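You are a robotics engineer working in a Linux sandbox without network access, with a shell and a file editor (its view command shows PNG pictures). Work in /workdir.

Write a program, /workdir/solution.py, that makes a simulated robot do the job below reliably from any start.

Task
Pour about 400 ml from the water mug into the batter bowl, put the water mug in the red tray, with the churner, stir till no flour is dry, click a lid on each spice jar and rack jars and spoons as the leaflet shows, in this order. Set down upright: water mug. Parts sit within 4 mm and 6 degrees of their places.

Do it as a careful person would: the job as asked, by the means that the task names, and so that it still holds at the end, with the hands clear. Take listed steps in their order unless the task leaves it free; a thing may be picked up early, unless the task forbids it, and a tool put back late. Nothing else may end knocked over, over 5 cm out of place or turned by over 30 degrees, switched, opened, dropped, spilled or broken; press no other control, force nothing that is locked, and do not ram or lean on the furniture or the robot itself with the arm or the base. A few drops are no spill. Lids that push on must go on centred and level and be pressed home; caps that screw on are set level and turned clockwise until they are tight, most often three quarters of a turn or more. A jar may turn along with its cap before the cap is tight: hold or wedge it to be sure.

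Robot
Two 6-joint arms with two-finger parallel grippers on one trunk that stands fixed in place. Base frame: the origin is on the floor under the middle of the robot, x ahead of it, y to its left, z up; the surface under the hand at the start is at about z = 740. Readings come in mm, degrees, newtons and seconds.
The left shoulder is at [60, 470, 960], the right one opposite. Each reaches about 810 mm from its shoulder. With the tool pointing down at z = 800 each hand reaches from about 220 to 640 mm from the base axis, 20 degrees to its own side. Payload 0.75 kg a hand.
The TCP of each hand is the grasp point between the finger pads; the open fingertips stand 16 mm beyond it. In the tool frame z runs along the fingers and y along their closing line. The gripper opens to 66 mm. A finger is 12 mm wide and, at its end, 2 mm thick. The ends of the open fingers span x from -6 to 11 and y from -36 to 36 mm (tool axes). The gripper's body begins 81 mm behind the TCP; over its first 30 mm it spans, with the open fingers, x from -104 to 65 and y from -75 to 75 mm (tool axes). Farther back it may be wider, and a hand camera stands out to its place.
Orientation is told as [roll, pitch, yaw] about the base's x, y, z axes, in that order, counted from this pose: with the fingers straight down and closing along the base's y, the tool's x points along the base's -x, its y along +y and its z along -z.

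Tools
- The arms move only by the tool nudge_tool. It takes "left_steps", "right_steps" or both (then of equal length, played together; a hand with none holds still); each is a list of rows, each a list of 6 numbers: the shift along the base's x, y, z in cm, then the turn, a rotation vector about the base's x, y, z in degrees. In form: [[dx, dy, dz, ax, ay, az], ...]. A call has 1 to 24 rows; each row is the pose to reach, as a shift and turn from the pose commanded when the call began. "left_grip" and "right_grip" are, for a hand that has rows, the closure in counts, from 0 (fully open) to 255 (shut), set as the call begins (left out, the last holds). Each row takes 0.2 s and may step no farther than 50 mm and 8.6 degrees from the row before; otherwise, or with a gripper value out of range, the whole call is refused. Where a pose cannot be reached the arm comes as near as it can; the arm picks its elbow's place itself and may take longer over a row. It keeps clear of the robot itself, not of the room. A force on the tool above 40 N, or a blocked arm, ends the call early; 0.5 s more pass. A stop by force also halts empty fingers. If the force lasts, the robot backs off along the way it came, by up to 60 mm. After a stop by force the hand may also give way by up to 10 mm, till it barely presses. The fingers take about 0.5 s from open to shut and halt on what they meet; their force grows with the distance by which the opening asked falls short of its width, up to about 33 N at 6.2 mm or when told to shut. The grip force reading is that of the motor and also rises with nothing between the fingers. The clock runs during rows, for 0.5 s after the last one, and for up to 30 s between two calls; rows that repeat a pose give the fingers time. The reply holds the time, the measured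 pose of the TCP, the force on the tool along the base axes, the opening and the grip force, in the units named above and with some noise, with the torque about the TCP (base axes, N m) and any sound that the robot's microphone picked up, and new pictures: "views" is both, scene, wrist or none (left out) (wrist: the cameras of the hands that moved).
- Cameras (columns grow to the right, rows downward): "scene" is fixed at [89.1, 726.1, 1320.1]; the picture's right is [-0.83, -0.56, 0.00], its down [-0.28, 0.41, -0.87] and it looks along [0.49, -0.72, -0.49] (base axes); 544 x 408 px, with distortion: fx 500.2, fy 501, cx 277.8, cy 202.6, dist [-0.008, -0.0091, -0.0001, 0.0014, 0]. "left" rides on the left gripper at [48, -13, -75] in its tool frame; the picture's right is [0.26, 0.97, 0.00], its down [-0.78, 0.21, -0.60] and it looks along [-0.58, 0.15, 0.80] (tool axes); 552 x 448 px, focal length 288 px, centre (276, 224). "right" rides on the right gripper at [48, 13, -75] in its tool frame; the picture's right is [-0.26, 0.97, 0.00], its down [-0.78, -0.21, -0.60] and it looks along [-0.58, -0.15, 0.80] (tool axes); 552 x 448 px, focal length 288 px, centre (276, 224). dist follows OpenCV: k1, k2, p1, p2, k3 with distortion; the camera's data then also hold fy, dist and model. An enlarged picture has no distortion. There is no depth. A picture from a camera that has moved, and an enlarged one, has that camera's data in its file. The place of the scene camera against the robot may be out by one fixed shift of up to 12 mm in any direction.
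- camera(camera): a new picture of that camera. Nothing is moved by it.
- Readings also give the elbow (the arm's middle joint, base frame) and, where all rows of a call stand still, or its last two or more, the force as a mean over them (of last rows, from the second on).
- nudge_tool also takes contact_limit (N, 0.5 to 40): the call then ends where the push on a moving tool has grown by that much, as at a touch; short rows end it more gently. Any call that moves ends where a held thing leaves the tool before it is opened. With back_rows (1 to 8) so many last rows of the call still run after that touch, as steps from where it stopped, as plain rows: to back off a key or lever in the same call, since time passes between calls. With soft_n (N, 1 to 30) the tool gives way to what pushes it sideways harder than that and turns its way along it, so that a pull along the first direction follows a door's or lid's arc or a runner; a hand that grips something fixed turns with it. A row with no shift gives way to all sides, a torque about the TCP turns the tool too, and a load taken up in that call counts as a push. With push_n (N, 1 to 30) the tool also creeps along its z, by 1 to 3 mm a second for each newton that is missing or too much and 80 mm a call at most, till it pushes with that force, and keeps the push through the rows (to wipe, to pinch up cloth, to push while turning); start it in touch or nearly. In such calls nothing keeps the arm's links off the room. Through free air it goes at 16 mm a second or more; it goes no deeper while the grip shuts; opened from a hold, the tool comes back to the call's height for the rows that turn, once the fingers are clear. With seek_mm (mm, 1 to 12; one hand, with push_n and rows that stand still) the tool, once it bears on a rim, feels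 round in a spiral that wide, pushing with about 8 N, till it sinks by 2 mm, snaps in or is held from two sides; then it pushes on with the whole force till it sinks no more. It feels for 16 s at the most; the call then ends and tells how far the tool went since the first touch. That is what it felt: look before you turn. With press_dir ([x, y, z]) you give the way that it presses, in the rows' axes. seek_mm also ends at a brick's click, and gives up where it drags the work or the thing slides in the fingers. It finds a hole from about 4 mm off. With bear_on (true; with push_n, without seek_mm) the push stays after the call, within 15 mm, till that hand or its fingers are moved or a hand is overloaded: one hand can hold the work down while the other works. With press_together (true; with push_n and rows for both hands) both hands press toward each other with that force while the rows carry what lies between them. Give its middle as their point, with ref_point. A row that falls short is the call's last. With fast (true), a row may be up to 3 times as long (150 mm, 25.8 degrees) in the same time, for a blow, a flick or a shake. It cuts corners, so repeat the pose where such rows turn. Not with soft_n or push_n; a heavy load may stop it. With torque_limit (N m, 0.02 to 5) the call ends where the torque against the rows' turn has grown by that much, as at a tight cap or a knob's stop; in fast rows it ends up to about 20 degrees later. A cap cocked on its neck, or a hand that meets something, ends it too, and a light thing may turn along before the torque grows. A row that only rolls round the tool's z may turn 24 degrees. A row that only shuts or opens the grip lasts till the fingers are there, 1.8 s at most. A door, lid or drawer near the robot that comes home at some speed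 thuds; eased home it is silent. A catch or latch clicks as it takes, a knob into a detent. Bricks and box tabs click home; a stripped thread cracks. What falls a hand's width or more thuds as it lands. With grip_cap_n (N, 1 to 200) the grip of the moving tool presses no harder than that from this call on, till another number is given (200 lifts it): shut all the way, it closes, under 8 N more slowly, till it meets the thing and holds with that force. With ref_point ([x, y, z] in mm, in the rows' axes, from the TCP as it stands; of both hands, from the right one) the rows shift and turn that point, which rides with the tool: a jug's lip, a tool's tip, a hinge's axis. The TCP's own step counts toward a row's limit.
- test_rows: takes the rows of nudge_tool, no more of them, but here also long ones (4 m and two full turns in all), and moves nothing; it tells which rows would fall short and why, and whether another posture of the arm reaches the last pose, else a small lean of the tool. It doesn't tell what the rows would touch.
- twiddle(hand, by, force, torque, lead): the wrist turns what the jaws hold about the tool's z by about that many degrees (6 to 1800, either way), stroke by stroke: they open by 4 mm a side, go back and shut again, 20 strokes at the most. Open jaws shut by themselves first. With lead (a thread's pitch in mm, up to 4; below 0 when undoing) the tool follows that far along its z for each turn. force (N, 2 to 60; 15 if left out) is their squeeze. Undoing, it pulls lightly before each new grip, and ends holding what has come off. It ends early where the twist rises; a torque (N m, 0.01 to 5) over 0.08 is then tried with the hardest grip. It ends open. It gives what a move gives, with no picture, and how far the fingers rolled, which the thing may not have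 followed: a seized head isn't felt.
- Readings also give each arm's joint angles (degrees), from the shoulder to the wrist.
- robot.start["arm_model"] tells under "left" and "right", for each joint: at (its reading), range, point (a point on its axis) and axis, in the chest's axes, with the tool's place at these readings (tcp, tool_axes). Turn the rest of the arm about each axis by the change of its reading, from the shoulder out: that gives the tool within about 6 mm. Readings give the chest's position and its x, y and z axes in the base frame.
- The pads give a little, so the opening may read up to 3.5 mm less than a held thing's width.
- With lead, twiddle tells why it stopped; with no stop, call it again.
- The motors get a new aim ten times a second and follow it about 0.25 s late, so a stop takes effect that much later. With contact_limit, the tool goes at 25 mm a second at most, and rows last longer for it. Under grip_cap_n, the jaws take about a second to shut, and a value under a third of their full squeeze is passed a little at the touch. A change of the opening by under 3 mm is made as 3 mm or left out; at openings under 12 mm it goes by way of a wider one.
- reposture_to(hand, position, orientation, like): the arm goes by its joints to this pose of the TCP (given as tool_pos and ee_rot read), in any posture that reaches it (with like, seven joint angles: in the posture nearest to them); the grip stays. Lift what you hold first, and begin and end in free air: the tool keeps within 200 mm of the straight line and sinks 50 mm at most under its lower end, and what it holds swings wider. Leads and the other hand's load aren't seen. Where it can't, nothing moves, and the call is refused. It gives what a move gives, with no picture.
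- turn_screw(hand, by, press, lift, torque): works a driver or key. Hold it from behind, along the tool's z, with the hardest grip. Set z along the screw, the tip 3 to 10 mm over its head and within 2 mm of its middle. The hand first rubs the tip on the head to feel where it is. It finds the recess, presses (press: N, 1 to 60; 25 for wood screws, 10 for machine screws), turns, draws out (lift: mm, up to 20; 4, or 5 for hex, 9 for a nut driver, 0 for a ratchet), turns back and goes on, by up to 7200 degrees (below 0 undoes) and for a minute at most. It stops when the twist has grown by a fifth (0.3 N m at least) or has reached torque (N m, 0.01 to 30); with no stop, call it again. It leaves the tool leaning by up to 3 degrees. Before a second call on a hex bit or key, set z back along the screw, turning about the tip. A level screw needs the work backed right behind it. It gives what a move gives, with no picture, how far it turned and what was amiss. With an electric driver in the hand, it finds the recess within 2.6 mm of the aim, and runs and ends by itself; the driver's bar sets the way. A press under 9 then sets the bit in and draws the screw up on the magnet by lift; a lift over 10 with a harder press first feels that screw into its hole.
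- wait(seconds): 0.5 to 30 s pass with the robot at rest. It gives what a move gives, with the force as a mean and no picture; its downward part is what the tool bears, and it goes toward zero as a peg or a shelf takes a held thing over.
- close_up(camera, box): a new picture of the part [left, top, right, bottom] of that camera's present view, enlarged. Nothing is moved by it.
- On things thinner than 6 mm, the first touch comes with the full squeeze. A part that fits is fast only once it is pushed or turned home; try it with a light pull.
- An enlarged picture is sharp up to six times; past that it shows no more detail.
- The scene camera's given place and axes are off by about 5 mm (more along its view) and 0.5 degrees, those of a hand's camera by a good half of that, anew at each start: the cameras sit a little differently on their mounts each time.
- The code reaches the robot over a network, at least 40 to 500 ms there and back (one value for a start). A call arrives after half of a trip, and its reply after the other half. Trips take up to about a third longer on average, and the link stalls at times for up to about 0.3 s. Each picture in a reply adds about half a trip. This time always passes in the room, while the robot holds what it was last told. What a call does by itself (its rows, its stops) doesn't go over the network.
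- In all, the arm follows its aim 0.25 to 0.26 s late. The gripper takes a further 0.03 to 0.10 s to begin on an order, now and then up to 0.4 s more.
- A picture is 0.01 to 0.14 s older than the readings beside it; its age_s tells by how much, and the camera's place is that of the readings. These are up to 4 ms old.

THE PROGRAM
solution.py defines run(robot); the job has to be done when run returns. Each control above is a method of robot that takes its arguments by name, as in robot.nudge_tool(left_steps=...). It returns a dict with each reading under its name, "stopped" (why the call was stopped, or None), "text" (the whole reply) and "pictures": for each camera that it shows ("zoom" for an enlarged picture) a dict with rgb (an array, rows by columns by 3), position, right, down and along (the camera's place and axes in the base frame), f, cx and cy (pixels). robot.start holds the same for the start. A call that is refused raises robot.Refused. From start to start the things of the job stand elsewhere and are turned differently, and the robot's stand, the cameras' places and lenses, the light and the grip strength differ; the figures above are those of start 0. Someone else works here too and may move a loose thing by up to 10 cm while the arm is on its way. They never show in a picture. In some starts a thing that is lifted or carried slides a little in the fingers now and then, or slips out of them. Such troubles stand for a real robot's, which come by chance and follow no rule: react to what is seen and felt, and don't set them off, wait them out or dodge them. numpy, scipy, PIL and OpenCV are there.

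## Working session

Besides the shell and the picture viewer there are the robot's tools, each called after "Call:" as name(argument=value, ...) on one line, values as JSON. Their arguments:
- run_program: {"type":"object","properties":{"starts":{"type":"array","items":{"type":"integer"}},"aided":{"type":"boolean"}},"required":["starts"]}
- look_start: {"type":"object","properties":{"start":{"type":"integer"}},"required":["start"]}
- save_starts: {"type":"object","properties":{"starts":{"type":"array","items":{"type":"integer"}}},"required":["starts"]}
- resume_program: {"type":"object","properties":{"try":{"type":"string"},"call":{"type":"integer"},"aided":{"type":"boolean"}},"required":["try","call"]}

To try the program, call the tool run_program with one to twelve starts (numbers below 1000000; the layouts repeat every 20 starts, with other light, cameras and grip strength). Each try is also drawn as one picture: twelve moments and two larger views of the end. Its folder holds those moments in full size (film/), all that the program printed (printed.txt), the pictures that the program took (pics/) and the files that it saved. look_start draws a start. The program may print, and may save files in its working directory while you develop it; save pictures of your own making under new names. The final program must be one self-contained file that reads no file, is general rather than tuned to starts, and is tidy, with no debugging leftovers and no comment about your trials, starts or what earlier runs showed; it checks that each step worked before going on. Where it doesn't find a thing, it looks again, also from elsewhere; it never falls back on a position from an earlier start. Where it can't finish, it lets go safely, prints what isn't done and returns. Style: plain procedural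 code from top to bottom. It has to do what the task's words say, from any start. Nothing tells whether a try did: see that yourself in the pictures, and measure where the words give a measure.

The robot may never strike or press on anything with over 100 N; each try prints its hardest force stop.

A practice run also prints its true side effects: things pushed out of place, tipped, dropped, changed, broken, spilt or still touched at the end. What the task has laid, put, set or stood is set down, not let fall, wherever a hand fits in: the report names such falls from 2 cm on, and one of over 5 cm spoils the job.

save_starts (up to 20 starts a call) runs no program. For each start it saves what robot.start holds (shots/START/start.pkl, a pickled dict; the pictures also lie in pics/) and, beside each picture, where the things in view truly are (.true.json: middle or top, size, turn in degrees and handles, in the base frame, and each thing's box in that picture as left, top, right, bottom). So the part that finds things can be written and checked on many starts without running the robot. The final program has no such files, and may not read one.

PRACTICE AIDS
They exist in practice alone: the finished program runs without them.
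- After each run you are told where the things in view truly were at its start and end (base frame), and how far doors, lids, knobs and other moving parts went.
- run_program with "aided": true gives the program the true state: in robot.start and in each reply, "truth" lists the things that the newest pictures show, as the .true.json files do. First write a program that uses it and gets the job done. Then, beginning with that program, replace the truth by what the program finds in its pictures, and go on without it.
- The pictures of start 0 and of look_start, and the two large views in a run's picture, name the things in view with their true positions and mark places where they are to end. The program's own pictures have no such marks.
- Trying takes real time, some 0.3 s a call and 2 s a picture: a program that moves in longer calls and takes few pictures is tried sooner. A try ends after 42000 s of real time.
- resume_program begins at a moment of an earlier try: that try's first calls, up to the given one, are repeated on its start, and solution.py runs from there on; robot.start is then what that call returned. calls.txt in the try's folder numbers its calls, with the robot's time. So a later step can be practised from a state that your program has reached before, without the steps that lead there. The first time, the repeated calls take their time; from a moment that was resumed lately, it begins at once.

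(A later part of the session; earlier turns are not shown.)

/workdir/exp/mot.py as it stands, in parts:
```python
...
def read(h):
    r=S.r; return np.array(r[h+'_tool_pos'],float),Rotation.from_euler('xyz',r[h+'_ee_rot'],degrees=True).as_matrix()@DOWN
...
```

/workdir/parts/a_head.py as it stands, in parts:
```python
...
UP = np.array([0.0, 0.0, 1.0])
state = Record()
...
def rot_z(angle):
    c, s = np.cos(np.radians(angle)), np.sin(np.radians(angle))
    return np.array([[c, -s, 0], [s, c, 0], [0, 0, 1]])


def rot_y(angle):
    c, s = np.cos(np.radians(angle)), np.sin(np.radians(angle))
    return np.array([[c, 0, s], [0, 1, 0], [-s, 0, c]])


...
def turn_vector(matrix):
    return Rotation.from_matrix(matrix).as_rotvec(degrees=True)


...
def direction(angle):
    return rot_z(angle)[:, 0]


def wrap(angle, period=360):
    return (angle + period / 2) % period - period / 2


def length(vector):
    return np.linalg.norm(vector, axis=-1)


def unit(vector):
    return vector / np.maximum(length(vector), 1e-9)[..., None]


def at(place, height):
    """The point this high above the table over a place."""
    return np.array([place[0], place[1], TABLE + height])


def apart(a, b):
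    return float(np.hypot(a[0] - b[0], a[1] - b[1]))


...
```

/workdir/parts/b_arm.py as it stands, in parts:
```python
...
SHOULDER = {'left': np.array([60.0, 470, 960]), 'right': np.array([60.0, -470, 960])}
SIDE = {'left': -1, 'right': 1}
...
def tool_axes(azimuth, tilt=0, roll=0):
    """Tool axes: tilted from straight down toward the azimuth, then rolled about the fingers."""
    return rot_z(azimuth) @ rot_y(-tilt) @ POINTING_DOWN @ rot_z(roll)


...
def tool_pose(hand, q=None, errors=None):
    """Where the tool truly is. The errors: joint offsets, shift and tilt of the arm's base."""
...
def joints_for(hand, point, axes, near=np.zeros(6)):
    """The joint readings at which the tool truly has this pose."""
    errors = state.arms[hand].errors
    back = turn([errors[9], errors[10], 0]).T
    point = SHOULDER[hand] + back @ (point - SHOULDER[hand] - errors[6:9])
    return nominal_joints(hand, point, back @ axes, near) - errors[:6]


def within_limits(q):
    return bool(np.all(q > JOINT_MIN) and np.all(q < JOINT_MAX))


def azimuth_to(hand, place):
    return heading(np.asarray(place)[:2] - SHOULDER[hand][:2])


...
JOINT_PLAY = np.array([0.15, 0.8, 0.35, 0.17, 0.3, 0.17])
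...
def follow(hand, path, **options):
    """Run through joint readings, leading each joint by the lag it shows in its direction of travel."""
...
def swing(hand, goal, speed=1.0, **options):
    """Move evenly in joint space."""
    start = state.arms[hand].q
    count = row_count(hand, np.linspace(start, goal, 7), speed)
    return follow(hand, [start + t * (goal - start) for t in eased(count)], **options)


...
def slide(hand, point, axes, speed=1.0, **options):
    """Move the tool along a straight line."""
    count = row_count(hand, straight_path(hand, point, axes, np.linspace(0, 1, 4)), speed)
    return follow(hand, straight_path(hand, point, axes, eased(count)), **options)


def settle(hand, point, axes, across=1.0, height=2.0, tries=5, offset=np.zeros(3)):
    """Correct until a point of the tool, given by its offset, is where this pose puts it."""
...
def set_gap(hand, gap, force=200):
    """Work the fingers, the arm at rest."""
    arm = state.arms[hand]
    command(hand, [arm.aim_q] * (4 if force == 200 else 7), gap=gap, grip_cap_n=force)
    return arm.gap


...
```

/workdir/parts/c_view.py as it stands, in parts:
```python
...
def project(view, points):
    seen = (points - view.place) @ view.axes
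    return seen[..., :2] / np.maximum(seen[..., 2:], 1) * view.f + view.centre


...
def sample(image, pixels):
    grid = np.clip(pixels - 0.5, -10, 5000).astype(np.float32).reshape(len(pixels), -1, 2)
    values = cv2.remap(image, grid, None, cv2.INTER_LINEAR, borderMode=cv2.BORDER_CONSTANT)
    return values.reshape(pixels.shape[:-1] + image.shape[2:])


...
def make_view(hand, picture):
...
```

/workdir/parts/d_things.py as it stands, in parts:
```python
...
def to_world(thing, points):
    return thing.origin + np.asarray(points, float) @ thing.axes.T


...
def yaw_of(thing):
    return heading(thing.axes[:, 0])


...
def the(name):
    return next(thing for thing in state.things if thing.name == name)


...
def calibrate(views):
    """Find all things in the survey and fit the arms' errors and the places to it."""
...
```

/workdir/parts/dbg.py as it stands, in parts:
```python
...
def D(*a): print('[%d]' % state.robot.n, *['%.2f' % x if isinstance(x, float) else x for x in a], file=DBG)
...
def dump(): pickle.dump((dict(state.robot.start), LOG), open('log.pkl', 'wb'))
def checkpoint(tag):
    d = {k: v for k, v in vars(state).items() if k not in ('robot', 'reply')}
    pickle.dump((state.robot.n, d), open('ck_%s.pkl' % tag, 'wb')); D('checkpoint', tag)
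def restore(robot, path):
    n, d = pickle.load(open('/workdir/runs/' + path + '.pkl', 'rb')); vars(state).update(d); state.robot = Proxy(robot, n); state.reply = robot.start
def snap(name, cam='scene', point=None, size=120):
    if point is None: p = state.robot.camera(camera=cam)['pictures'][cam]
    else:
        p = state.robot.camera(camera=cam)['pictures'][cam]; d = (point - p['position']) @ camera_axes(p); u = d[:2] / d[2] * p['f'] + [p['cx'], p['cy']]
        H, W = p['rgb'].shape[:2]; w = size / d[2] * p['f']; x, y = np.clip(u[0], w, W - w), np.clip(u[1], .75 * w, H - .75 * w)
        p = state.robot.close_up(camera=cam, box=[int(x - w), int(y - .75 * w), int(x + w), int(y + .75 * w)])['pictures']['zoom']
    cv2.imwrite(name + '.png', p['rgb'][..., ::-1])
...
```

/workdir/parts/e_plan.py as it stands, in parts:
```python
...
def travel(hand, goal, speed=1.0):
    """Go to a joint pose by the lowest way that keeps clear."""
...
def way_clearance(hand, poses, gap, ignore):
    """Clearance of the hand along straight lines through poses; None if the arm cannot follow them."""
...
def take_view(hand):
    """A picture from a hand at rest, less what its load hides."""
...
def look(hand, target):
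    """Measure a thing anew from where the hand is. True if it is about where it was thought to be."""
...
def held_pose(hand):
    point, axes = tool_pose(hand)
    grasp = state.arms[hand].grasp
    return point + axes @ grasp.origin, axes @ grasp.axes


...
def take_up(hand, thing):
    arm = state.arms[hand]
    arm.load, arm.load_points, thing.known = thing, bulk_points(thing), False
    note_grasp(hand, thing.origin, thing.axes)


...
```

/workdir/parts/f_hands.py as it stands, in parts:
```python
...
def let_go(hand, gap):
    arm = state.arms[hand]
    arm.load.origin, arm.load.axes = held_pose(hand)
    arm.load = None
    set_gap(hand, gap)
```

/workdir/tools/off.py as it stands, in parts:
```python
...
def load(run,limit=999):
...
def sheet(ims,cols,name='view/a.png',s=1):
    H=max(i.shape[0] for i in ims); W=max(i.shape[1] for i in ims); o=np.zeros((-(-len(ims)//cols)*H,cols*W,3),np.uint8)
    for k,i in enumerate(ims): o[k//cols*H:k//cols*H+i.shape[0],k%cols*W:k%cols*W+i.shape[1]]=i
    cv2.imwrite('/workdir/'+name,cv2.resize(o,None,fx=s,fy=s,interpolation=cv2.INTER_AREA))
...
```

View /workdir/start0/pics/000_scene.png

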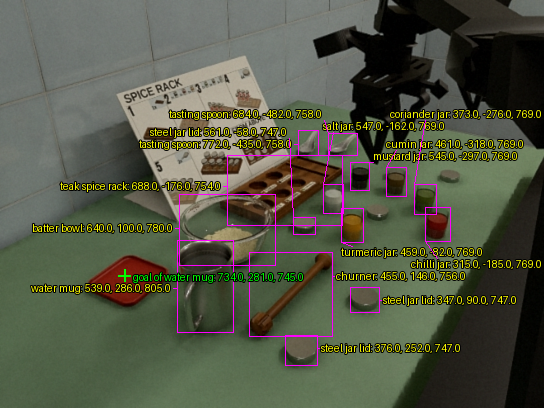

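```bash
cd /workdir && cat tools/off.py tools/mont.py tools/mk.sh; ls runs view | head -80; ls runs/012_start1 runs/012_start1/pics; cat runs/012_start1/dbg.txt; cat shots/1/pics/000_scene.true.json | head -60
```

```text
# offline helpers: exec this, then load(run)
import pickle,json,sys,glob,time
for _f in sorted(glob.glob('/workdir/parts/[a-c]_*.py'))+sorted(glob.glob('/workdir/parts/d_*.py')): exec(compile(open(_f).read(),_f,'exec'))
np.set_printoptions(precision=2, suppress=True, linewidth=200)
def dec(p): return dict(p,rgb=cv2.imdecode(p['rgb'],1)) if p['rgb'].ndim<3 else p
class Fake:
    def __init__(s,st): s.start=st
    def reposture_to(s,**k): return s.start
def load(run,limit=999):
    st,log=pickle.load(open(f'/workdir/runs/{run}/log.pkl','rb')); start_arms(Fake(st)); state.views=[]; state.things=[]; state.table_colour={}
    truth={}
    for t in st.get('truth',[]): truth[(t['name'],tuple(t.get('centre',t.get('top'))))]=t
    for n,k,r in log:
        if 'left_tool_pos' in r: take_readings(r)
        for t in r.get('truth',[]): truth[(t['name'],tuple(t.get('centre',t.get('top'))))]=t
        if n=='camera' and k['camera']!='scene' and len(state.views)<limit: state.views.append(make_view(k['camera'],dec(r['pictures'][k['camera']])))
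    state.log=log
    return list(truth.values())
def show(v,items=(),up=1,mask=False):
    im=np.clip(v.rgb,0,255); im=255*(im/255)**.8
    if mask: im=im+(1-v.free)[...,None]*[0,0,90]
    im=cv2.resize(np.clip(im,0,255).astype(np.uint8)[...,::-1],None,fx=up,fy=up,interpolation=cv2.INTER_CUBIC)
    for u,col,r in items:
        for x in u:
            if np.abs(x).max()<5000: cv2.circle(im,(int((x[0]*up-.5)*8),int((x[1]*up-.5)*8)),int(r*8),col,-1,cv2.LINE_AA,3)
    return im
def sheet(ims,cols,name='view/a.png',s=1):
    H=max(i.shape[0] for i in ims); W=max(i.shape[1] for i in ims); o=np.zeros((-(-len(ims)//cols)*H,cols*W,3),np.uint8)
    for k,i in enumerate(ims): o[k//cols*H:k//cols*H+i.shape[0],k%cols*W:k%cols*W+i.shape[1]]=i
    cv2.imwrite('/workdir/'+name,cv2.resize(o,None,fx=s,fy=s,interpolation=cv2.INTER_AREA))
def ck(path):
    n,d=pickle.load(open('/workdir/runs/'+path+'.pkl','rb')); vars(state).update(d); return n
def logviews(run,calls=None,first=0):
    st,log=pickle.load(open(f'/workdir/runs/{run}/log.pkl','rb')); V={}
    for i,(n,k,r) in enumerate(log):
        if 'left_tool_pos' in r: take_readings(r)
        if calls is None or first+i+1 in calls:
            for h,p in (r.get('pictures') or {}).items():
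                if h in SIDE: V[first+i+1]=make_view(h,dec(p))
    return V
def over(v,t,f=None,**k):
    it=[(project(v,to_world(t,np.concatenate([p[1] for p in outline(t,to_local(t,v.place))]))),(255,0,0),1)]
    return show(v,it+([(f.edges,(0,0,255),1)] if f else []),**k)
import sys,cv2,numpy as np
# usage: mont.py out cols file[:r]...
out,cols=sys.argv[1],int(sys.argv[2]); ims=[]
gam=1.0; sc=1.0
for f in sys.argv[3:]:
    if f.startswith('g='): gam=float(f[2:]); continue
    if f.startswith('s='): sc=float(f[2:]); continue
    im=cv2.imread(f.split(':')[0])
    if f.endswith(':r'): im=im[::-1,::-1]
    im=(255*(im/255.)**gam).astype(np.uint8)
    if sc!=1: im=cv2.resize(im,None,fx=sc,fy=sc,interpolation=cv2.INTER_AREA)
    ims.append(im)
H=max(i.shape[0] for i in ims); W=max(i.shape[1] for i in ims)
rows=(len(ims)+cols-1)//cols
o=np.zeros((rows*H,cols*W,3),np.uint8)
for k,i in enumerate(ims): o[k//cols*H:k//cols*H+i.shape[0],k%cols*W:k%cols*W+i.shape[1]]=i
cv2.imwrite(out,o)
#!/bin/bash
cd /workdir; cat parts/[a-z]_*.py parts/dbg.py "$@" > solution.py; python -c "import solution"
runs:
002_start1
003_start0
004_start0
005_start0
005_start12
005_start6
006_start0
007_start0
008_start0
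008_start7
009_start1
009_start13
009_start2
009_start3
009_start4
009_start5
009_start8
009_start9
010_start0
010_start1
011_start1
012_start1

view:
a.png
b.png
left_0.png
left_12.png
left_18.png
left_6.png
right_0.png
right_12.png
right_18.png
right_6.png
scene_0.png
scene_12.png
scene_18.png
scene_6.png
runs/012_start1:
calls.txt
dbg.txt
film
film.png
log.pkl
pics
printed.txt
solution.py

runs/012_start1/pics:
217_scene.json
217_scene.png
221_right.json
221_right.png
223_right.json
223_right.png
229_right.json
229_right.png
[186] look turmeric False [0. 0. 0.]
[188] look turmeric False [0. 0. 0.]
[190] at [ 0.36 -0.06 -0.04] F [-0.6  0.  -4.2]
[191] gap 46.20 33.00 [0.86 0.57 0.95]
[193] in hand 0.20 0.67 [-6.1   9.97  5.73] 46.20
[193] stance inf
[193] Traceback (most recent call last):
  File "solution.py", line 1094, in run
    try: f(robot)
         ~^^^^^^^
  File "solution.py", line 1121, in run
    rack_test(h, the('turmeric'), 48, np.zeros(3))
    ~~~~~~~~~^^^^^^^^^^^^^^^^^^^^^^^^^^^^^^^^^^^^^
  File "solution.py", line 1103, in rack_test
    p, _ = carry_pose(h, hole(50), axes)
           ~~~~~~~~~~^^^^^^^^^^^^^^^^^^^
  File "solution.py", line 1048, in carry_pose
    return origin - axes @ state.arms[hand].grasp.origin, axes
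                    ~~~~~^~~~~~~~~~~~~~~~~~~~~~~~~~~~~~~
ValueError: matmul: Input operand 0 does not have enough dimensions (has 0, gufunc core with signature (n?,k),(k,m?)->(n?,m?) requires 1)

{"time_s": 0.0, "things": [{"name": "water mug", "centre": [451.0, 331.0, 805.0], "size": [125.0, 84.0, 129.0], "yaw": -158.0, "tilt": 0, "foot_top_z": [740.0, 869.0], "handles": [[400.0, 310.0, 815.0]], "box": [93, 273, 186, 377]}, {"name": "batter bowl", "centre": [584.0, 63.0, 780.0], "size": [184.0, 184.0, 81.0], "yaw": -92.0, "tilt": 0, "foot_top_z": [740.0, 821.0], "box": [130, 203, 223, 268]}, {"name": "mug tray", "top": [622.0, 251.0, 745.0], "size": [107.0, 107.0], "yaw": -107.0}, {"name": "churner", "centre": [450.0, 113.0, 756.0], "size": [31.0, 31.0, 228.0], "yaw": 2.0, "tilt": 90, "foot_top_z": [740.0, 771.0], "box": [184, 242, 255, 320]}, {"name": "teak spice rack", "centre": [629.0, -243.0, 754.0], "size": [318.0, 144.0, 28.0], "yaw": -91.0, "tilt": 0, "foot_top_z": [740.0, 768.0], "box": [181, 167, 282, 227]}, {"name": "turmeric jar", "centre": [485.0, -251.0, 769.0], "size": [42.0, 42.0, 58.0], "yaw": 86.0, "tilt": 0, "foot_top_z": [740.0, 798.0], "box": [275, 182, 292, 208]}, {"name": "chilli jar", "centre": [295.0, 39.0, 769.0], "size": [42.0, 42.0, 58.0], "yaw": 12.0, "tilt": 0, "foot_top_z": [740.0, 798.0], "box": [303, 251, 325, 289]}, {"name": "mustard jar", "centre": [509.0, -318.0, 769.0], "size": [42.0, 42.0, 58.0], "yaw": 88.0, "tilt": 0, "foot_top_z": [740.0, 798.0], "box": [278, 172, 293, 194]}, {"name": "salt jar", "centre": [402.0, -280.0, 769.0], "size": [42.0, 42.0, 58.0], "yaw": 46.0, "tilt": 0, "foot_top_z": [740.0, 798.0], "box": [310, 183, 327, 209]}, {"name": "cumin jar", "centre": [661.0, -519.0, 769.0], "size": [42.0, 42.0, 58.0], "yaw": 92.0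, "tilt": 0, "foot_top_z": [740.0, 798.0], "box": [260, 144, 275, 165]}, {"name": "coriander jar", "centre": [280.0, -264.0, 769.0], "size": [42.0, 42.0, 58.0], "yaw": -162.0, "tilt": 0, "foot_top_z": [740.0, 798.0], "box": [355, 193, 373, 221]}, {"name": "tasting spoon", "centre": [423.0, -582.0, 758.0], "size": [117.0, 45.0, 35.0], "yaw": 151.0, "tilt": 1, "foot_top_z": [739.0, 776.0], "box": [331, 157, 360, 167]}, {"name": "tasting spoon", "centre": [570.0, -505.0, 758.0], "size": [117.0, 45.0, 35.0], "yaw": -96.0, "tilt": 1, "foot_top_z": [739.0, 776.0], "box": [279, 152, 303, 173]}, {"name": "steel jar lid", "centre": [317.0, -43.0, 747.0], "size": [48.0, 48.0, 15.0], "yaw": 149.0, "tilt": 0, "foot_top_z": [740.0, 755.0], "box": [306, 247, 329, 264]}, {"name": "steel jar lid", "centre": [463.0, -86.0, 747.0], "size": [48.0, 48.0, 15.0], "yaw": 103.0, "tilt": 0, "foot_top_z": [740.0, 755.0], "box": [253, 225, 275, 241]}, {"name": "steel jar lid", "centre": [490.0, -165.0, 747.0], "size": [48.0, 48.0, 15.0], "yaw": 172.0, "tilt": 0, "foot_top_z": [740.0, 755.0], "box": [258, 209, 278, 223]}]}
```

```bash
cd /workdir
cat > exp/e10.py <<'E'
def true_mug():
    for cam in ('scene','left'):
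        r = state.robot.camera(camera=cam)
        for t in r.get('truth', []):
            if t['name'] == 'water mug': return t
def sync_mug():
    t = true_mug(); m = the('mug'); m.axes = rot_z(t['yaw']); m.origin = at(np.array(t['centre']) - 20.5 * direction(t['yaw']), 0); return t
def mug_test(name, local, axes_local, gap=40, back=70):
    h = 'left'; m = the('mug'); arm = state.arms[h]; sync_mug()
    p, axes = to_world(m, local), m.axes @ axes_local
    q = joints_for(h, p, axes); q0 = joints_for(h, p - back * axes[:, 2], axes); D(name, 'q', q, within_limits(q), within_limits(q0))
    if not (within_limits(q) and within_limits(q0)): return
    set_gap(h, gap); travel(h, q0); slide(h, p, axes, .6); settle(h, p, axes)
    f0 = arm.force
    D('gap', set_gap(h, 0), state.reply['left_gripper_force'], tool_pose(h)[0] - p)
    snap(name + '_0', 'scene', m.origin + 80 * UP, 130)
    for z in (10, 20, 35):
        slide(h, p + z * UP, axes, .4); t = true_mug(); tp, ta = tool_pose(h)
        D(z, 'tool', tp - p, turn_vector(ta @ axes.T), 'F', arm.force - f0, state.reply['left_torque'], arm.gap, 'mug', t['tilt'], t['foot_top_z'], t['centre'])
        if t['tilt'] > 9: break
    snap(name + '_1', 'scene', m.origin + 80 * UP, 130)
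    take_view(h)
    slide(h, p + 2 * UP, axes, .4); set_gap(h, gap); slide(h, p - back * axes[:, 2], axes, .6)
    arm.lag = np.array([-JOINT_PLAY, JOINT_PLAY])
@guarded
def run(robot):
    restore(robot, '010_start1/ck_survey')
    mug_test('vert_deep', (72, 0, 66), tool_axes(180, 0), back=80)
    mug_test('corner45', (56, 0, 92), tool_axes(180, 45))
    mug_test('bar70', (70, 0, 80), tool_axes(180, 65))
    mug_test('rim', (0, 40, 122), tool_axes(180, 0), 30, 50)
E
tools/mk.sh exp/e10.py
```

```text
(no output)
```

Call:
resume_program(try="010_start1", call=51, aided=true)

```text
start 1: the program ran to its end; ended at 198 s after 79 calls; force stops 0; side effects: none; picture: runs/013_start1/film.png
truly, at the start (base frame, mm): water mug middle [451.0, 331.0, 805.0], turned -158.0 degrees; batter bowl middle [584.0, 63.0, 780.0], turned -92.0 degrees; mug tray top [622.0, 251.0, 745.0], turned -107.0 degrees; churner middle [450.0, 113.0, 756.0], turned 2.0 degrees; teak spice rack middle [629.0, -243.0, 754.0], turned -91.0 degrees; turmeric jar middle [485.0, -251.0, 769.0], turned 86.0 degrees; chilli jar middle [295.0, 39.0, 769.0], turned 12.0 degrees; mustard jar middle [509.0, -318.0, 769.0], turned 88.0 degrees; salt jar middle [402.0, -280.0, 769.0], turned 46.0 degrees; cumin jar middle [661.0, -519.0, 769.0], turned 92.0 degrees; coriander jar middle [280.0, -264.0, 769.0], turned -162.0 degrees; tasting spoon middle [423.0, -582.0, 758.0], turned 151.0 degrees; tasting spoon middle [570.0, -505.0, 758.0], turned -96.0 degrees; steel jar lid middle [317.0, -43.0, 747.0], turned 149.0 degrees; steel jar lid middle [463.0, -86.0, 747.0], turned 103.0 degrees; steel jar lid middle [490.0, -165.0, 747.0], turned 172.0 degrees
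truly, at the end (base frame, mm): water mug middle [437.0, 323.0, 805.0], turned -160.0 degrees; batter bowl middle [584.0, 63.0, 780.0], turned -92.0 degrees; mug tray top [622.0, 251.0, 745.0], turned -107.0 degrees; churner middle [450.0, 113.0, 756.0], turned 2.0 degrees; teak spice rack middle [629.0, -243.0, 754.0], turned -91.0 degrees; turmeric jar middle [485.0, -251.0, 769.0], turned 86.0 degrees; chilli jar middle [295.0, 39.0, 769.0], turned 12.0 degrees; mustard jar middle [509.0, -318.0, 769.0], turned 88.0 degrees; salt jar middle [402.0, -280.0, 769.0], turned 46.0 degrees; cumin jar middle [661.0, -519.0, 769.0], turned 92.0 degrees; tasting spoon middle [423.0, -582.0, 758.0], turned 151.0 degrees; tasting spoon middle [570.0, -505.0, 758.0], turned -96.0 degrees; steel jar lid middle [317.0, -43.0, 747.0], turned 149.0 degrees; steel jar lid middle [463.0, -86.0, 747.0], turned 103.0 degrees; steel jar lid middle [490.0, -165.0, 747.0], turned 172.0 degrees; steel jar lid middle [445.0, -468.0, 747.0], turned 68.0 degrees
```

```bash
cd /workdir && cat runs/013_start1/dbg.txt; ls runs/013_start1 runs/013_start1/pics | head -50
```

```text
[52] vert_deep q [ 26.13  21.18 114.19  -3.63  43.77  48.32] True True
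[57] gap 9.60 32.60 [-0.55  0.37 -0.33]
[61] 10 tool [0.48 0.94 7.92] [0.13 0.09 0.18] F [-3.7  3.  -4. ] [-0.07, -0.12, -0.07] 9.60 mug 5 [739.0, 878.0] [452.0, 333.0, 809.0]
[63] 20 tool [ 0.16  0.36 19.4 ] [0.1  0.11 0.13] F [-3.6  2.6 -5.2] [-0.08, -0.1, -0.04] 9.60 mug 11 [738.0, 890.0] [452.0, 333.0, 814.0]
[70] corner45 q [ 44.04  16.79 132.48 -85.86  38.73 135.47] True True
[76] gap 3.60 33.40 [ 0.76 -1.29 -0.75]
[80] 10 tool [-1.32  0.8   7.15] [-0.09  0.71  0.37] F [  4.4  -3.2 -11.2] [-0.15, 0.21, -0.16] 3.60 mug 5 [739.0, 879.0] [441.0, 333.0, 809.0]
[82] 20 tool [-2.1   0.29 16.83] [0.01 0.58 0.15] F [  5.6  -3.6 -14. ] [-0.21, 0.31, -0.2] 3.60 mug 5 [749.0, 888.0] [441.0, 332.0, 819.0]
[84] 35 tool [-2.04  2.18 32.5 ] [-0.03  0.32  0.52] F [  3.5  -2.2 -14. ] [-0.17, 0.35, -0.17] 3.60 mug 5 [765.0, 904.0] [441.0, 334.0, 834.0]
[91] bar70 q [ 55.15  29.16 135.68  79.06 -62.77 -15.44] True True
[97] gap 5.90 33.00 [ 0.2   0.33 -0.56]
[101] 10 tool [-1.65  1.56  8.23] [0.4  0.38 0.54] F [  4.3  -5.3 -11.6] [0.08, -0.19, 0.02] 5.90 mug 5 [739.0, 879.0] [438.0, 333.0, 809.0]
[103] 20 tool [-0.41  0.47 19.03] [0.3  0.45 0.15] F [  3.4  -6.  -11.9] [0.07, -0.17, 0.0] 5.90 mug 11 [738.0, 889.0] [437.0, 331.0, 814.0]
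[110] rim q [24.22 24.8  94.44 -3.65 59.9  44.43] True True
[116] gap 3.30 32.70 [-0.27 -0.06 -0.07]
[120] 10 tool [-1.78  1.25  4.64] [ 0.41  0.84 -0.27] F [  0.5  -0.3 -12.8] [-0.22, -0.26, -0.04] 2.60 mug 3 [742.0, 876.0] [435.0, 327.0, 809.0]
[122] 20 tool [-0.93  0.55 16.78] [0.23 0.52 0.09] F [  0.4  -1.7 -12.7] [-0.19, -0.29, -0.07] 2.60 mug 3 [754.0, 888.0] [437.0, 326.0, 821.0]
[124] 35 tool [-0.26  0.09 33.19] [0.12 0.36 0.13] F [  0.1  -1.4 -12.2] [-0.23, -0.31, -0.03] 2.60 mug 3 [770.0, 904.0] [437.0, 326.0, 837.0]
runs/013_start1:
bar70_0.png
bar70_1.png
calls.txt
corner45_0.png
corner45_1.png
dbg.txt
film
film.png
log.pkl
pics
printed.txt
rim_0.png
rim_1.png
solution.py
vert_deep_0.png
vert_deep_1.png

runs/013_start1/pics:
070_scene.json
070_scene.png
077_scene.json
077_scene.png
078_zoom.json
078_zoom.png
080_scene.json
080_scene.png
082_scene.json
082_scene.png
083_scene.json
083_scene.png
084_zoom.json
084_zoom.png
085_left.json
085_left.png
089_scene.json
089_scene.png
097_scene.json
097_scene.png
098_zoom.json
098_zoom.png
100_scene.json
100_scene.png
102_scene.json
102_scene.png
104_scene.json
104_scene.png
105_scene.json
105_scene.png
106_zoom.json
```

```bash
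cd /workdir/runs/013_start1 && python ../../tools/mont.py ../../view/a.png 3 g=0.7 s=0.8 vert_deep_1.png corner45_1.png rim_1.png pics/085_left.png pics/$(ls pics | grep left.png | sed -n 2p) pics/$(ls pics | grep left.png | sed -n 4p); ls pics | grep left.png
```

```text
085_left.png
107_left.png
127_left.png
149_left.png
```

View /workdir/view/a.png

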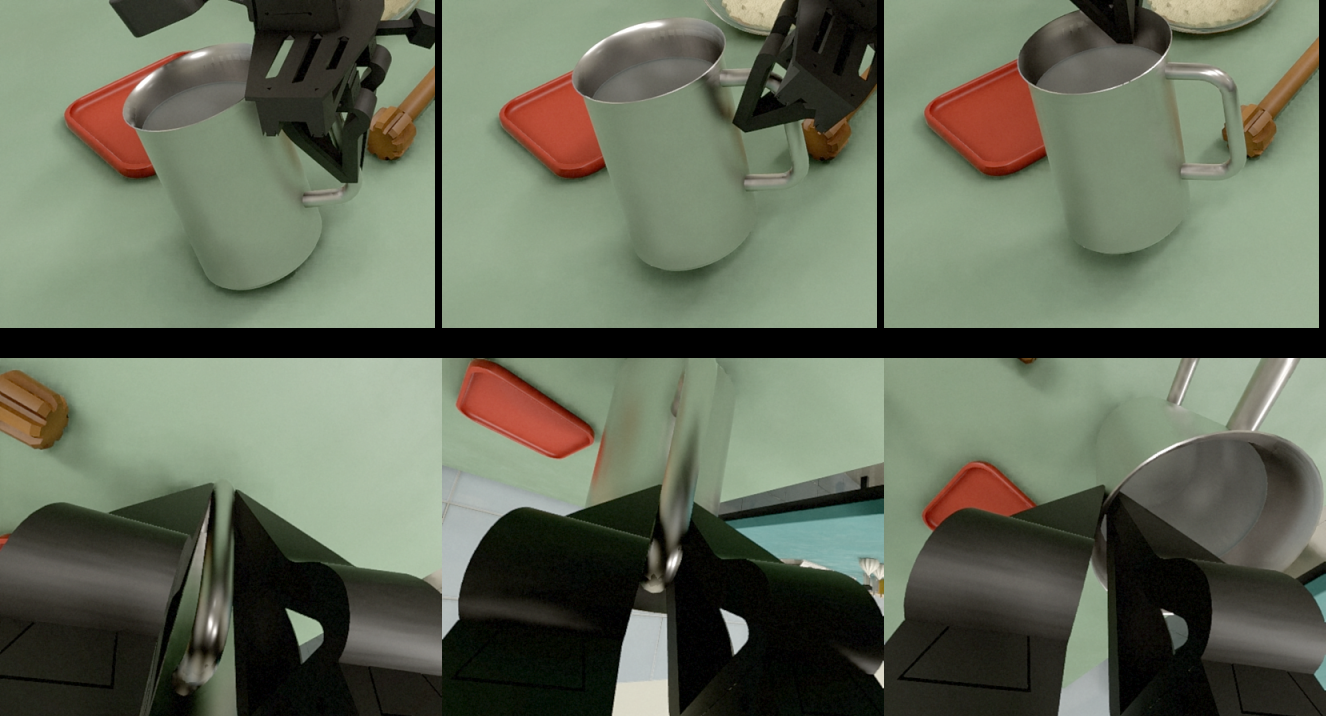

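```bash
cd /workdir
cat tools/t2.py; cat > /tmp/w1.py <<'E'
exec(open('/workdir/tools/off.py').read())
import os
for s in (1,2,3,4,5,8,9,13):
    run='009_start%d'%s
    if not os.path.exists('/workdir/runs/%s/cal.pkl'%run):
        T=load(run); V=state.views; calibrate(V)
        pickle.dump((T,V,{k:v for k,v in vars(state).items() if k not in('robot','reply','log','views')}),open('/workdir/runs/%s/cal.pkl'%run,'wb'))
ims=[]
for s in (1,2,3,4,5,8,9,13):
    T,V,d=pickle.load(open('/workdir/runs/009_start%d/cal.pkl'%s,'rb')); vars(state).update(d); m=the('mug'); c=m.origin+120*UP
    ok=[v for v in V if sample(v.free,project(v,np.array([c+45*direction(a) for a in range(0,360,30)]))).min()>.9]
    ok.sort(key=lambda v:length(v.place-c))
    for v in (ok+ok+ok)[:3]:
        u=project(v,c); w=70*v.f/((c-v.place)@v.axes[:,2])
        im=cv2.getRectSubPix(v.rgb,(int(2*w),int(2*w)),tuple(u.astype(float))); im=(255*(cv2.resize(im,(220,220),interpolation=cv2.INTER_CUBIC).clip(0,255)/255)**.6).astype(np.uint8)[...,::-1].copy()
        cv2.putText(im,'%d d%d e%d'%(s,length(v.place-c),np.degrees(np.arccos(unit(v.place-c)[2]))),(2,12),0,.45,(0,0,255)); ims.append(im)
sheet(ims,6)
E
time python /tmp/w1.py
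```

```text
exec(open('tools/off.py').read())
def compare(T,verbose=True):
    pairs=[]
    for t in T:
        n=t['name']; P=np.array(t.get('centre',t.get('top'))); yaw=t['yaw']
        k='lid' if 'lid' in n else 'jar' if 'jar' in n else 'tray' if 'tray' in n else n.split()[-1]
        if k=='mug': P=P-20.5*direction(yaw)
        if k=='churner': yaw+=90
        c=[x for x in things_of(k) if k!='jar' or x.name in n]; x=min(c,key=lambda x:apart(x.origin,P)); pairs.append((x,P,yaw))
    A=np.array([x.origin[:2] for x,P,y in pairs if x.kind in('lid','jar')]); B=np.array([P[:2] for x,P,y in pairs if x.kind in('lid','jar')])
    ok=length(A-B)<30; A,B=A[ok],B[ok]; a,b=A-A.mean(0),B-B.mean(0); ang=np.degrees(np.arctan2((a[:,0]*b[:,1]-a[:,1]*b[:,0]).sum(),(a*b).sum()))
    out={}
    for x,P,y in pairs:
        e=rot_z(ang)[:2,:2]@(x.origin[:2]-A.mean(0))+B.mean(0)-P[:2]
        out.setdefault(x.kind,[]).append('%.1f'%length(e)+('/%.1f'%wrap(yaw_of(x)+ang-y,90 if x.kind=='tray' else 360) if x.kind in SEARCH_TURNS else ''))
    return 'gauge %s %.1f scale %.4f '%((B-A).mean(0).round(0),ang,np.sqrt((a*a).sum()/(b*b).sum()))+' '.join(k+':'+','.join(v) for k,v in out.items())
if __name__=='__main__':
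  for s in sys.argv[1:]:
    T=load(s); t0=time.time(); calibrate(state.views); t1=time.time()
    print(s,' '.join('%s %.2f/%d%s'%(t.name[:3],t.score,sum(f.thing is t for v in state.views for f in v.sightings),'' if t.known else '!!') for t in state.things))
    print('  ',compare(T),'%.0fs %.0fs'%(t1-t0,time.time()-t1))
    pickle.dump((state.arms,state.things,state.spread,T),open(f'/tmp/cal_{s}.pkl','wb'))
  ims=[]
  for v in state.views[2:5]+state.views[13:15]+state.views[19:]:
    it=[(project(v,to_world(t,np.concatenate([p[1] for p in outline(t,to_local(t,v.place))]))),(255,0,0),.7) for t in state.things if outline(t,to_local(t,v.place))]
    ims.append(show(v,it+[(f.edges,(0,0,255),.7) for f in v.sightings]))
  sheet(ims,3)
real	4m14.523s
user	4m25.974s
sys	0m7.606s
```

View /workdir/view/a.png

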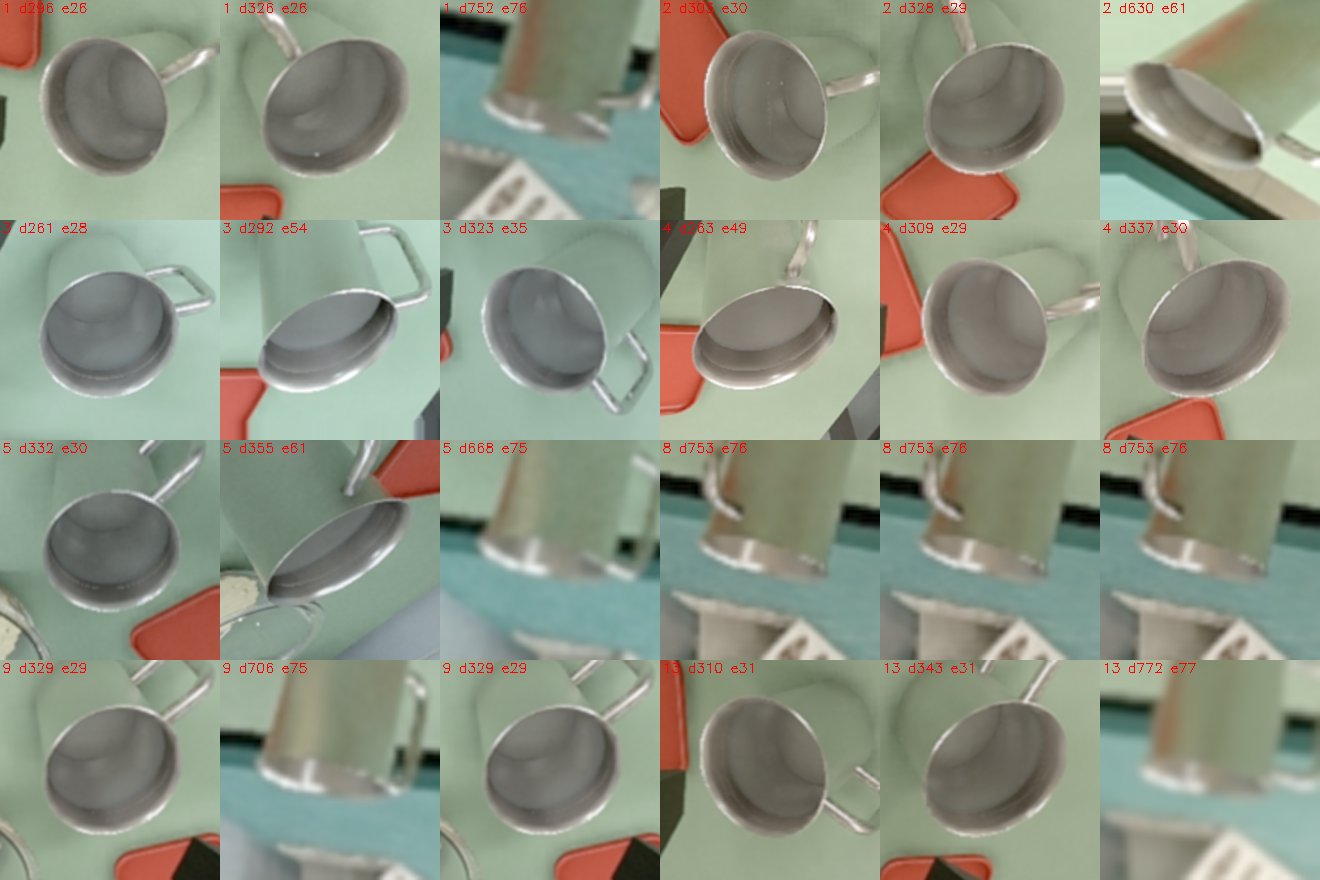

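```bash
cd /workdir && cat > tools/lay.py <<'E'
exec(open('/workdir/tools/off.py').read())
def layout(s):
    T={}
    for f in glob.glob('/workdir/shots/%d/pics/*.true.json'%s):
        for t in json.load(open(f))['things']: T[(t['name'],tuple(t.get('centre',t.get('top'))))]=t
    return list(T.values())
def named(T,w): return [t for t in T if w in t['name']]
state.arms={h:Record(errors=np.zeros(17),gap=30,load=None) for h in SIDE}
E
cat > /tmp/p1.py <<'E'
exec(open('/workdir/tools/lay.py').read())
h='left'
def lip(th):
    s=np.interp(th,[30,60],[30,50]); t=np.radians(max(th,1))
    return s-92, 89+min((s+6)/np.tan(t),129*np.cos(t))
def path(bowl,delta,side,phi,roll):
    out=[];q=np.zeros(6)
    for th in (0,20,35,50,65,82):
        x,z=lip(th); G=rot_z(delta)@rot_y(th); o=at(bowl+x*direction(delta),z)-G@[42,0,129]
        A=G@tool_axes(90*side,phi,roll); q=joints_for(h,o+G@[-39,0,122],A,q); out.append(q)
    return np.array(out)
for s in range(20):
    T=layout(s); b=np.array(named(T,'bowl')[0]['centre']); m=named(T,'water mug')[0]; tr=np.array(named(T,'tray')[0]['top']); az=azimuth_to(h,b)
    row='%2d bowl r%3d tray r%3d mug r%3d handle %4d |'%(s,apart(b,SHOULDER[h]),apart(tr,SHOULDER[h]),apart(m['centre'],SHOULDER[h]),wrap(m['yaw']-azimuth_to(h,m['centre'])))
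    for side in (1,-1):
      for phi in range(0,90,5):
        ok=[d for d in range(-180,180,10) if all(within_limits(q) for q in path(b,az+d,side,phi,0))]
        if len(ok)>1: row+=' side%d phi%d %s'%(side,phi,ok); break
    for phi in range(0,90,5):
        A=tool_axes(azimuth_to(h,tr),phi)
        if within_limits(joints_for(h,at(tr,126)+39*A[:,1],A)) and within_limits(joints_for(h,at(tr,156)+39*A[:,1],A)): row+=' tray phi%d'%phi; break
    print(row)
E
python /tmp/p1.py
```

```text
 0 bowl r687 tray r699 mug r513 handle  130 | side1 phi45 [-90, -80] side-1 phi45 [80, 90] tray phi35
 1 bowl r663 tray r603 mug r414 handle -138 | side1 phi35 [-90, -80] side-1 phi35 [80, 90] tray phi5
 2 bowl r705 tray r621 mug r451 handle -151 | side1 phi50 [-90, -80] side-1 phi50 [80, 90] tray phi10
 3 bowl r636 tray r696 mug r444 handle  125 | side1 phi30 [-90, -80] side-1 phi30 [80, 90] tray phi35
 4 bowl r611 tray r623 mug r424 handle -154 | side1 phi20 [-90, -80] side-1 phi20 [80, 90] tray phi15
 5 bowl r687 tray r680 mug r491 handle  147 | side1 phi45 [-90, -80] side-1 phi45 [80, 90] tray phi30
 6 bowl r692 tray r634 mug r407 handle   78 | side1 phi45 [-90, -80] side-1 phi45 [80, 90] tray phi15
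 7 bowl r653 tray r650 mug r452 handle  -70 | side1 phi35 [-90, -80] side-1 phi35 [80, 90] tray phi20
 8 bowl r635 tray r681 mug r475 handle  -56 | side1 phi30 [-90, -80] side-1 phi30 [80, 90] tray phi30
 9 bowl r635 tray r680 mug r469 handle  135 | side1 phi25 [-90, -80] side-1 phi25 [80, 90] tray phi30Traceback (most recent call last):
  File "/tmp/p1.py", line 13, in <module>
    T=layout(s); b=np.array(named(T,'bowl')[0]['centre']); m=named(T,'water mug')[0]; tr=np.array(named(T,'tray')[0]['top']); az=azimuth_to(h,b)
                                                                                                  ~~~~~~~~~~~~~~~^^^
IndexError: list index out of range
```

```bash
cd /workdir && sed -i "s/tr=np.array(named(T,'tray')\[0\]\['top'\])/tr=np.array((named(T,'tray')+[{'top':[500,300,0]}])[0]['top'])/; s/range(20)/range(10,20)/" /tmp/p1.py && python /tmp/p1.py
```

```text
10 bowl r642 tray r471 mug r491 handle  147 | side1 phi30 [-90, -80] side-1 phi30 [80, 90] tray phi0
11 bowl r614 tray r585 mug r441 handle  130 | side1 phi20 [-90, -80] side-1 phi20 [80, 90] tray phi0
12 bowl r606 tray r566 mug r434 handle  -73 | side1 phi20 [-90, -80] side-1 phi20 [80, 90] tray phi0
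13 bowl r629 tray r646 mug r432 handle  155 | side1 phi25 [-90, -80] side-1 phi25 [80, 90] tray phi20
14 bowl r698 tray r673 mug r470 handle  142 | side1 phi45 [-90, -80] side-1 phi45 [80, 90] tray phi25
15 bowl r612 tray r621 mug r460 handle  179 | side1 phi20 [-90, -80] side-1 phi20 [80, 90] tray phi10
16 bowl r681 tray r714 mug r457 handle   27 | side1 phi40 [-90, -80] side-1 phi40 [80, 90] tray phi40
17 bowl r638 tray r639 mug r393 handle -124 | side1 phi30 [-90, -80] side-1 phi30 [80, 90] tray phi15
18 bowl r646 tray r608 mug r416 handle  -59 | side1 phi30 [-90, -80] side-1 phi30 [80, 90] tray phi10
19 bowl r641 tray r698 mug r516 handle  140 | side1 phi30 [-90, -80] side-1 phi30 [80, 90] tray phi35
```

```bash
cd /workdir && cat > exp/mugx.py <<'E'
def true_thing(name, cams=('scene','left')):
    for cam in cams:
        r = state.robot.camera(camera=cam)
        for t in r.get('truth', []):
            if name in t['name']: return t
def eye_pose(h, target, dist, az, tilt):
    axes = tool_axes(az, tilt); return joints_for(h, target - axes @ [48 - dist * .31, 0, -75 + dist * .95], axes)
def zoom(h, view, point, size):
    u = project(view, point); w = size * view.f / ((point - view.place) @ view.axes[:, 2])
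    box = [max(u[0] - w, 0), max(u[1] - w, 0), min(u[0] + w, 552), min(u[1] + w, 448)]
    return make_view(h, state.robot.close_up(camera=h, box=[int(b) for b in box])['pictures']['zoom'])
def lip(th):
    s = np.interp(th, [30, 60], [30, 50]); t = np.radians(max(th, 1))
    return s - 92, 92 + min((s + 6) / np.tan(t), 129 * np.cos(t))
def pinch(psi, side, phi, depth=6):
    h = 'left'; m = the('mug'); G = rot_z(psi + 180)
    axes = G @ tool_axes(90 * side, phi); p = m.origin + G @ [-39, -side * (16 * np.sin(np.radians(phi)) - 5), 129 - depth]
    D('pinch', joints_for(h, p, axes), way_clearance(h, [(p - 50 * axes[:, 2], axes), (p, axes)], 30, [m]))
    set_gap(h, 30); travel(h, joints_for(h, p + 50 * UP, axes)); slide(h, p, axes, .6); settle(h, p, axes)
    D('gap', set_gap(h, 0), state.reply['left_gripper_force'], tool_pose(h)[0] - p)
    take_up(h, m); state.G = Record(origin=state.arms[h].grasp.origin, axes=tool_pose(h)[1].T @ G)
    for z in (15, 35):
        slide(h, p + z * UP, axes, .4); t = true_thing('water mug'); tp, ta = tool_pose(h)
        D(z, 'tool', tp - p, turn_vector(ta @ axes.T), state.arms[h].gap, 'mug', t['tilt'], t['yaw'], t['foot_top_z'], t['centre'])
    return p, axes
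def tool_for(o, G):
    A = G @ state.G.axes.T; return o - A @ state.G.origin, A
def pour_q(delta, th):
    x, z = lip(th); G = rot_z(delta) @ rot_y(th); o = at(the('bowl').origin + x * direction(delta), z) - G @ [42, 0, 129]
    return joints_for('left', *tool_for(o, G), state.arms['left'].q)
E
cat > exp/e11.py <<'E'
@guarded
def run(robot):
    restore(robot, '010_start1/ck_survey'); h = 'left'; m = the('mug'); az = azimuth_to(h, m.origin); arm = state.arms[h]; b = the('bowl')
    set_gap(h, 66)
    for sw, tilt in ((0, 0), (-30, 32), (30, 32)):
        travel(h, eye_pose(h, m.origin + 120 * UP, 190, az + sw, tilt)); look(h, m); zoom(h, take_view(h), m.origin + 120 * UP, 55)
    for sw, tilt in ((0, 0), (0, 25)):
        travel(h, eye_pose(h, b.origin + 50 * UP, 260, azimuth_to(h, b.origin) + sw, tilt)); zoom(h, take_view(h), b.origin + 50 * UP, 110)
    p, axes = pinch(az + 115, 1, 45)
    snap('p0', 'scene', m.origin + 100 * UP, 130); take_view(h); checkpoint('held')
    slide(h, p + 110 * UP, axes, .5)
    delta = azimuth_to(h, b.origin) - 85
    swing(h, pour_q(delta, 0), .4)
    last = 0
    for th in (15, 25, 35, 45, 55, 62, 68):
        follow(h, [pour_q(delta, t) for t in np.arange(last + 1, th + .1, 1)]); state.robot.wait(seconds=1); last = th
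        t = true_thing('water mug'); tp, ta = tool_pose(h); G = ta @ state.G.axes
        D(th, 'est', np.degrees(np.arccos(G[2, 2])), 'true', t['tilt'], t['foot_top_z'], arm.gap, arm.force, state.reply['left_torque'], arm.q)
        if th in (35, 55, 68): snap('p%d' % th, 'scene', b.origin + 100 * UP, 170); take_view(h)
    follow(h, [pour_q(delta, t) for t in np.arange(last - 2, -.1, -2)])
    t = true_thing('water mug'); D('back', t['tilt']); take_view(h)
    tr = the('tray'); G = rot_z(azimuth_to(h, tr.origin) - 90)
    swing(h, joints_for(h, *tool_for(at(tr.origin, 100), G)), .5)
    for z in (30, 12, 8, 4, 0, -3):
        slide(h, *tool_for(at(tr.origin, z), G), .4); t = true_thing('water mug'); D(z, held_pose(h)[0] - tr.origin, t['tilt'], t['foot_top_z'], arm.force)
    let_go(h, 30); m.known = True; m.origin = at(m.origin, 3); m.axes = rot_z(yaw_of(m))
    slide(h, tool_pose(h)[0] + 50 * UP, tool_pose(h)[1]); set_gap(h, 66); az = azimuth_to(h, m.origin)
    for sw, tilt in ((0, -10), (0, 5)):
        travel(h, eye_pose(h, m.origin + 120 * UP, 170, az + sw, tilt)); look(h, m); zoom(h, take_view(h), m.origin + 100 * UP, 55)
    for sw, tilt in ((0, 0), (0, 25)):
        travel(h, eye_pose(h, b.origin + 50 * UP, 260, azimuth_to(h, b.origin) + sw, tilt)); zoom(h, take_view(h), b.origin + 50 * UP, 110)
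    checkpoint('poured')
E
tools/mk.sh exp/mugx.py exp/e11.py
```

```text
(no output)
```

Call:
resume_program(try="010_start1", call=51, aided=true)

```text
start 1: the program ran to its end; ended at 209 s after 71 calls; force stops 0; side effects: spilled 19 ml or g; water mug is still touched; something was spilt; picture: runs/014_start1/film.png
truly, at the start (base frame, mm): water mug middle [451.0, 331.0, 805.0], turned -158.0 degrees; batter bowl middle [584.0, 63.0, 780.0], turned -92.0 degrees; mug tray top [622.0, 251.0, 745.0], turned -107.0 degrees; churner middle [450.0, 113.0, 756.0], turned 2.0 degrees; teak spice rack middle [629.0, -243.0, 754.0], turned -91.0 degrees; turmeric jar middle [485.0, -251.0, 769.0], turned 86.0 degrees; chilli jar middle [295.0, 39.0, 769.0], turned 12.0 degrees; mustard jar middle [509.0, -318.0, 769.0], turned 88.0 degrees; salt jar middle [402.0, -280.0, 769.0], turned 46.0 degrees; cumin jar middle [661.0, -519.0, 769.0], turned 92.0 degrees; coriander jar middle [280.0, -264.0, 769.0], turned -162.0 degrees; tasting spoon middle [423.0, -582.0, 758.0], turned 151.0 degrees; tasting spoon middle [570.0, -505.0, 758.0], turned -96.0 degrees; steel jar lid middle [317.0, -43.0, 747.0], turned 149.0 degrees; steel jar lid middle [463.0, -86.0, 747.0], turned 103.0 degrees; steel jar lid middle [490.0, -165.0, 747.0], turned 172.0 degrees
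truly, at the end (base frame, mm): water mug middle [608.0, 166.0, 891.0], turned 154.0 degrees; batter bowl middle [584.0, 63.0, 780.0], turned -93.0 degrees; mug tray top [622.0, 251.0, 745.0], turned -107.0 degrees; churner middle [450.0, 113.0, 756.0], turned 2.0 degrees; teak spice rack middle [629.0, -243.0, 754.0], turned -91.0 degrees; turmeric jar middle [485.0, -251.0, 769.0], turned 86.0 degrees; chilli jar middle [295.0, 39.0, 769.0], turned 12.0 degrees; salt jar middle [402.0, -280.0, 769.0], turned 46.0 degrees; cumin jar middle [661.0, -519.0, 769.0], turned 92.0 degrees; coriander jar middle [280.0, -264.0, 769.0], turned -162.0 degrees; tasting spoon middle [423.0, -582.0, 758.0], turned 151.0 degrees; tasting spoon middle [570.0, -505.0, 758.0], turned -96.0 degrees; steel jar lid middle [463.0, -86.0, 747.0], turned 103.0 degrees; steel jar lid middle [490.0, -165.0, 747.0], turned 172.0 degrees; steel jar lid middle [445.0, -468.0, 747.0], turned 68.0 degrees; steel jar lid middle [415.0, -353.0, 747.0], turned 89.0 degrees
```

```bash
cd /workdir && cat runs/014_start1/dbg.txt; ls runs/014_start1/pics | grep png | grep -v scene | tr '\n' ' '
```

```text
[72] pinch [ 25.27   8.97 135.46  73.91 -22.9  -52.35] None
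[77] gap 7.60 33.10 [-0.5  -3.46 -1.31]
[79] 15 tool [-1.65 -2.41  8.73] [ 0.35  0.97 -0.99] 6.90 mug 5 -167.00 [741.0, 882.0] [441.0, 337.0, 812.0]
[81] 35 tool [ 0.07  1.37 31.91] [ 0.46  0.49 -0.06] 6.90 mug 5 -166.00 [764.0, 905.0] [444.0, 340.0, 835.0]
[84] checkpoint held
[90] 15 est 15.14 true 18 [809.0, 965.0] 6.90 [14.5 -8.1 -8.6] [0.15, 0.04, 0.05] [ 29.18  35.39  69.47 -16.5   30.71  -1.5 ]
[93] 25 est 24.59 true 27 [782.0, 948.0] 6.90 [ 0.1 -1.2 -2. ] [0.08, 0.15, 0.17] [ 32.3   36.6   73.31 -39.71  26.26  15.8 ]
[96] 35 est 34.27 true 37 [772.0, 941.0] 6.90 [ 0.3  0.9 -3.6] [-0.17, 0.04, -0.15] [ 35.78  38.3   74.41 -60.4   28.79  30.4 ]
[102] 45 est 44.23 true 47 [779.0, 946.0] 6.90 [-7.4  5.8 -4.6] [-0.22, 0.11, -0.15] [ 39.61  39.85  74.23 -74.61  35.3   38.4 ]
[105] 55 est 54.26 true 56 [787.0, 946.0] 6.60 [-5.5  5.5 -2.4] [-0.25, 0.21, -0.14] [ 43.02  41.98  73.82 -84.65  42.29  41.6 ]
[111] 62 est 61.26 true 64 [794.0, 945.0] 6.60 [-5.7  5.9 -1.7] [-0.29, 0.22, -0.11] [ 45.42  44.39  72.7  -90.43  47.69  42.7 ]
[114] 68 est 67.61 true 70 [800.0, 942.0] 6.60 [-3.4  5.2 -1.4] [-0.23, 0.22, -0.11] [ 46.81  46.45  71.9  -95.4   51.56  42.7 ]
[120] back 3
[121]  f(robot)
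         ~^^^^^^^
  File "solution.py", line 1150, in run
    swing(h, joints_for(h, *tool_for(at(tr.origin, 100), G)), .5)
    ~~~~~^^^^^^^^^^^^^^^^^^^^^^^^^^^^^^^^^^^^^^^^^^^^^^^^^^^^^^^^
  File "solution.py", line 231, in swing
    return follow(hand, [start + t * (goal - start) for t in eased(count)], **options)
  File "solution.py", line 205, in follow
    reply = command(hand, aims + [aim], **options)
  File "solution.py", line 186, in command
    reply = take_readings(state.robot.nudge_tool(**options))
                          ~~~~~~~~~~~~~~~~~~~~~~^^^^^^^^^^^
  File "solution.py", line 1069, in g
    r = f(**k); s.n += 1
    return self._answer()
           ~~~~~~~~~~~~^^
Refused: row 1 steps farther than a row can; nothing moved

073_left.png 074_left.png 075_zoom.png 077_left.png 078_left.png 080_zoom.png 082_left.png 083_left.png 084_zoom.png 088_left.png 089_zoom.png 092_left.png 093_zoom.png 106_zoom.png 107_left.png 122_zoom.png 123_left.png 131_zoom.png 132_left.png 140_zoom.png 141_left.png 145_left.png 
```

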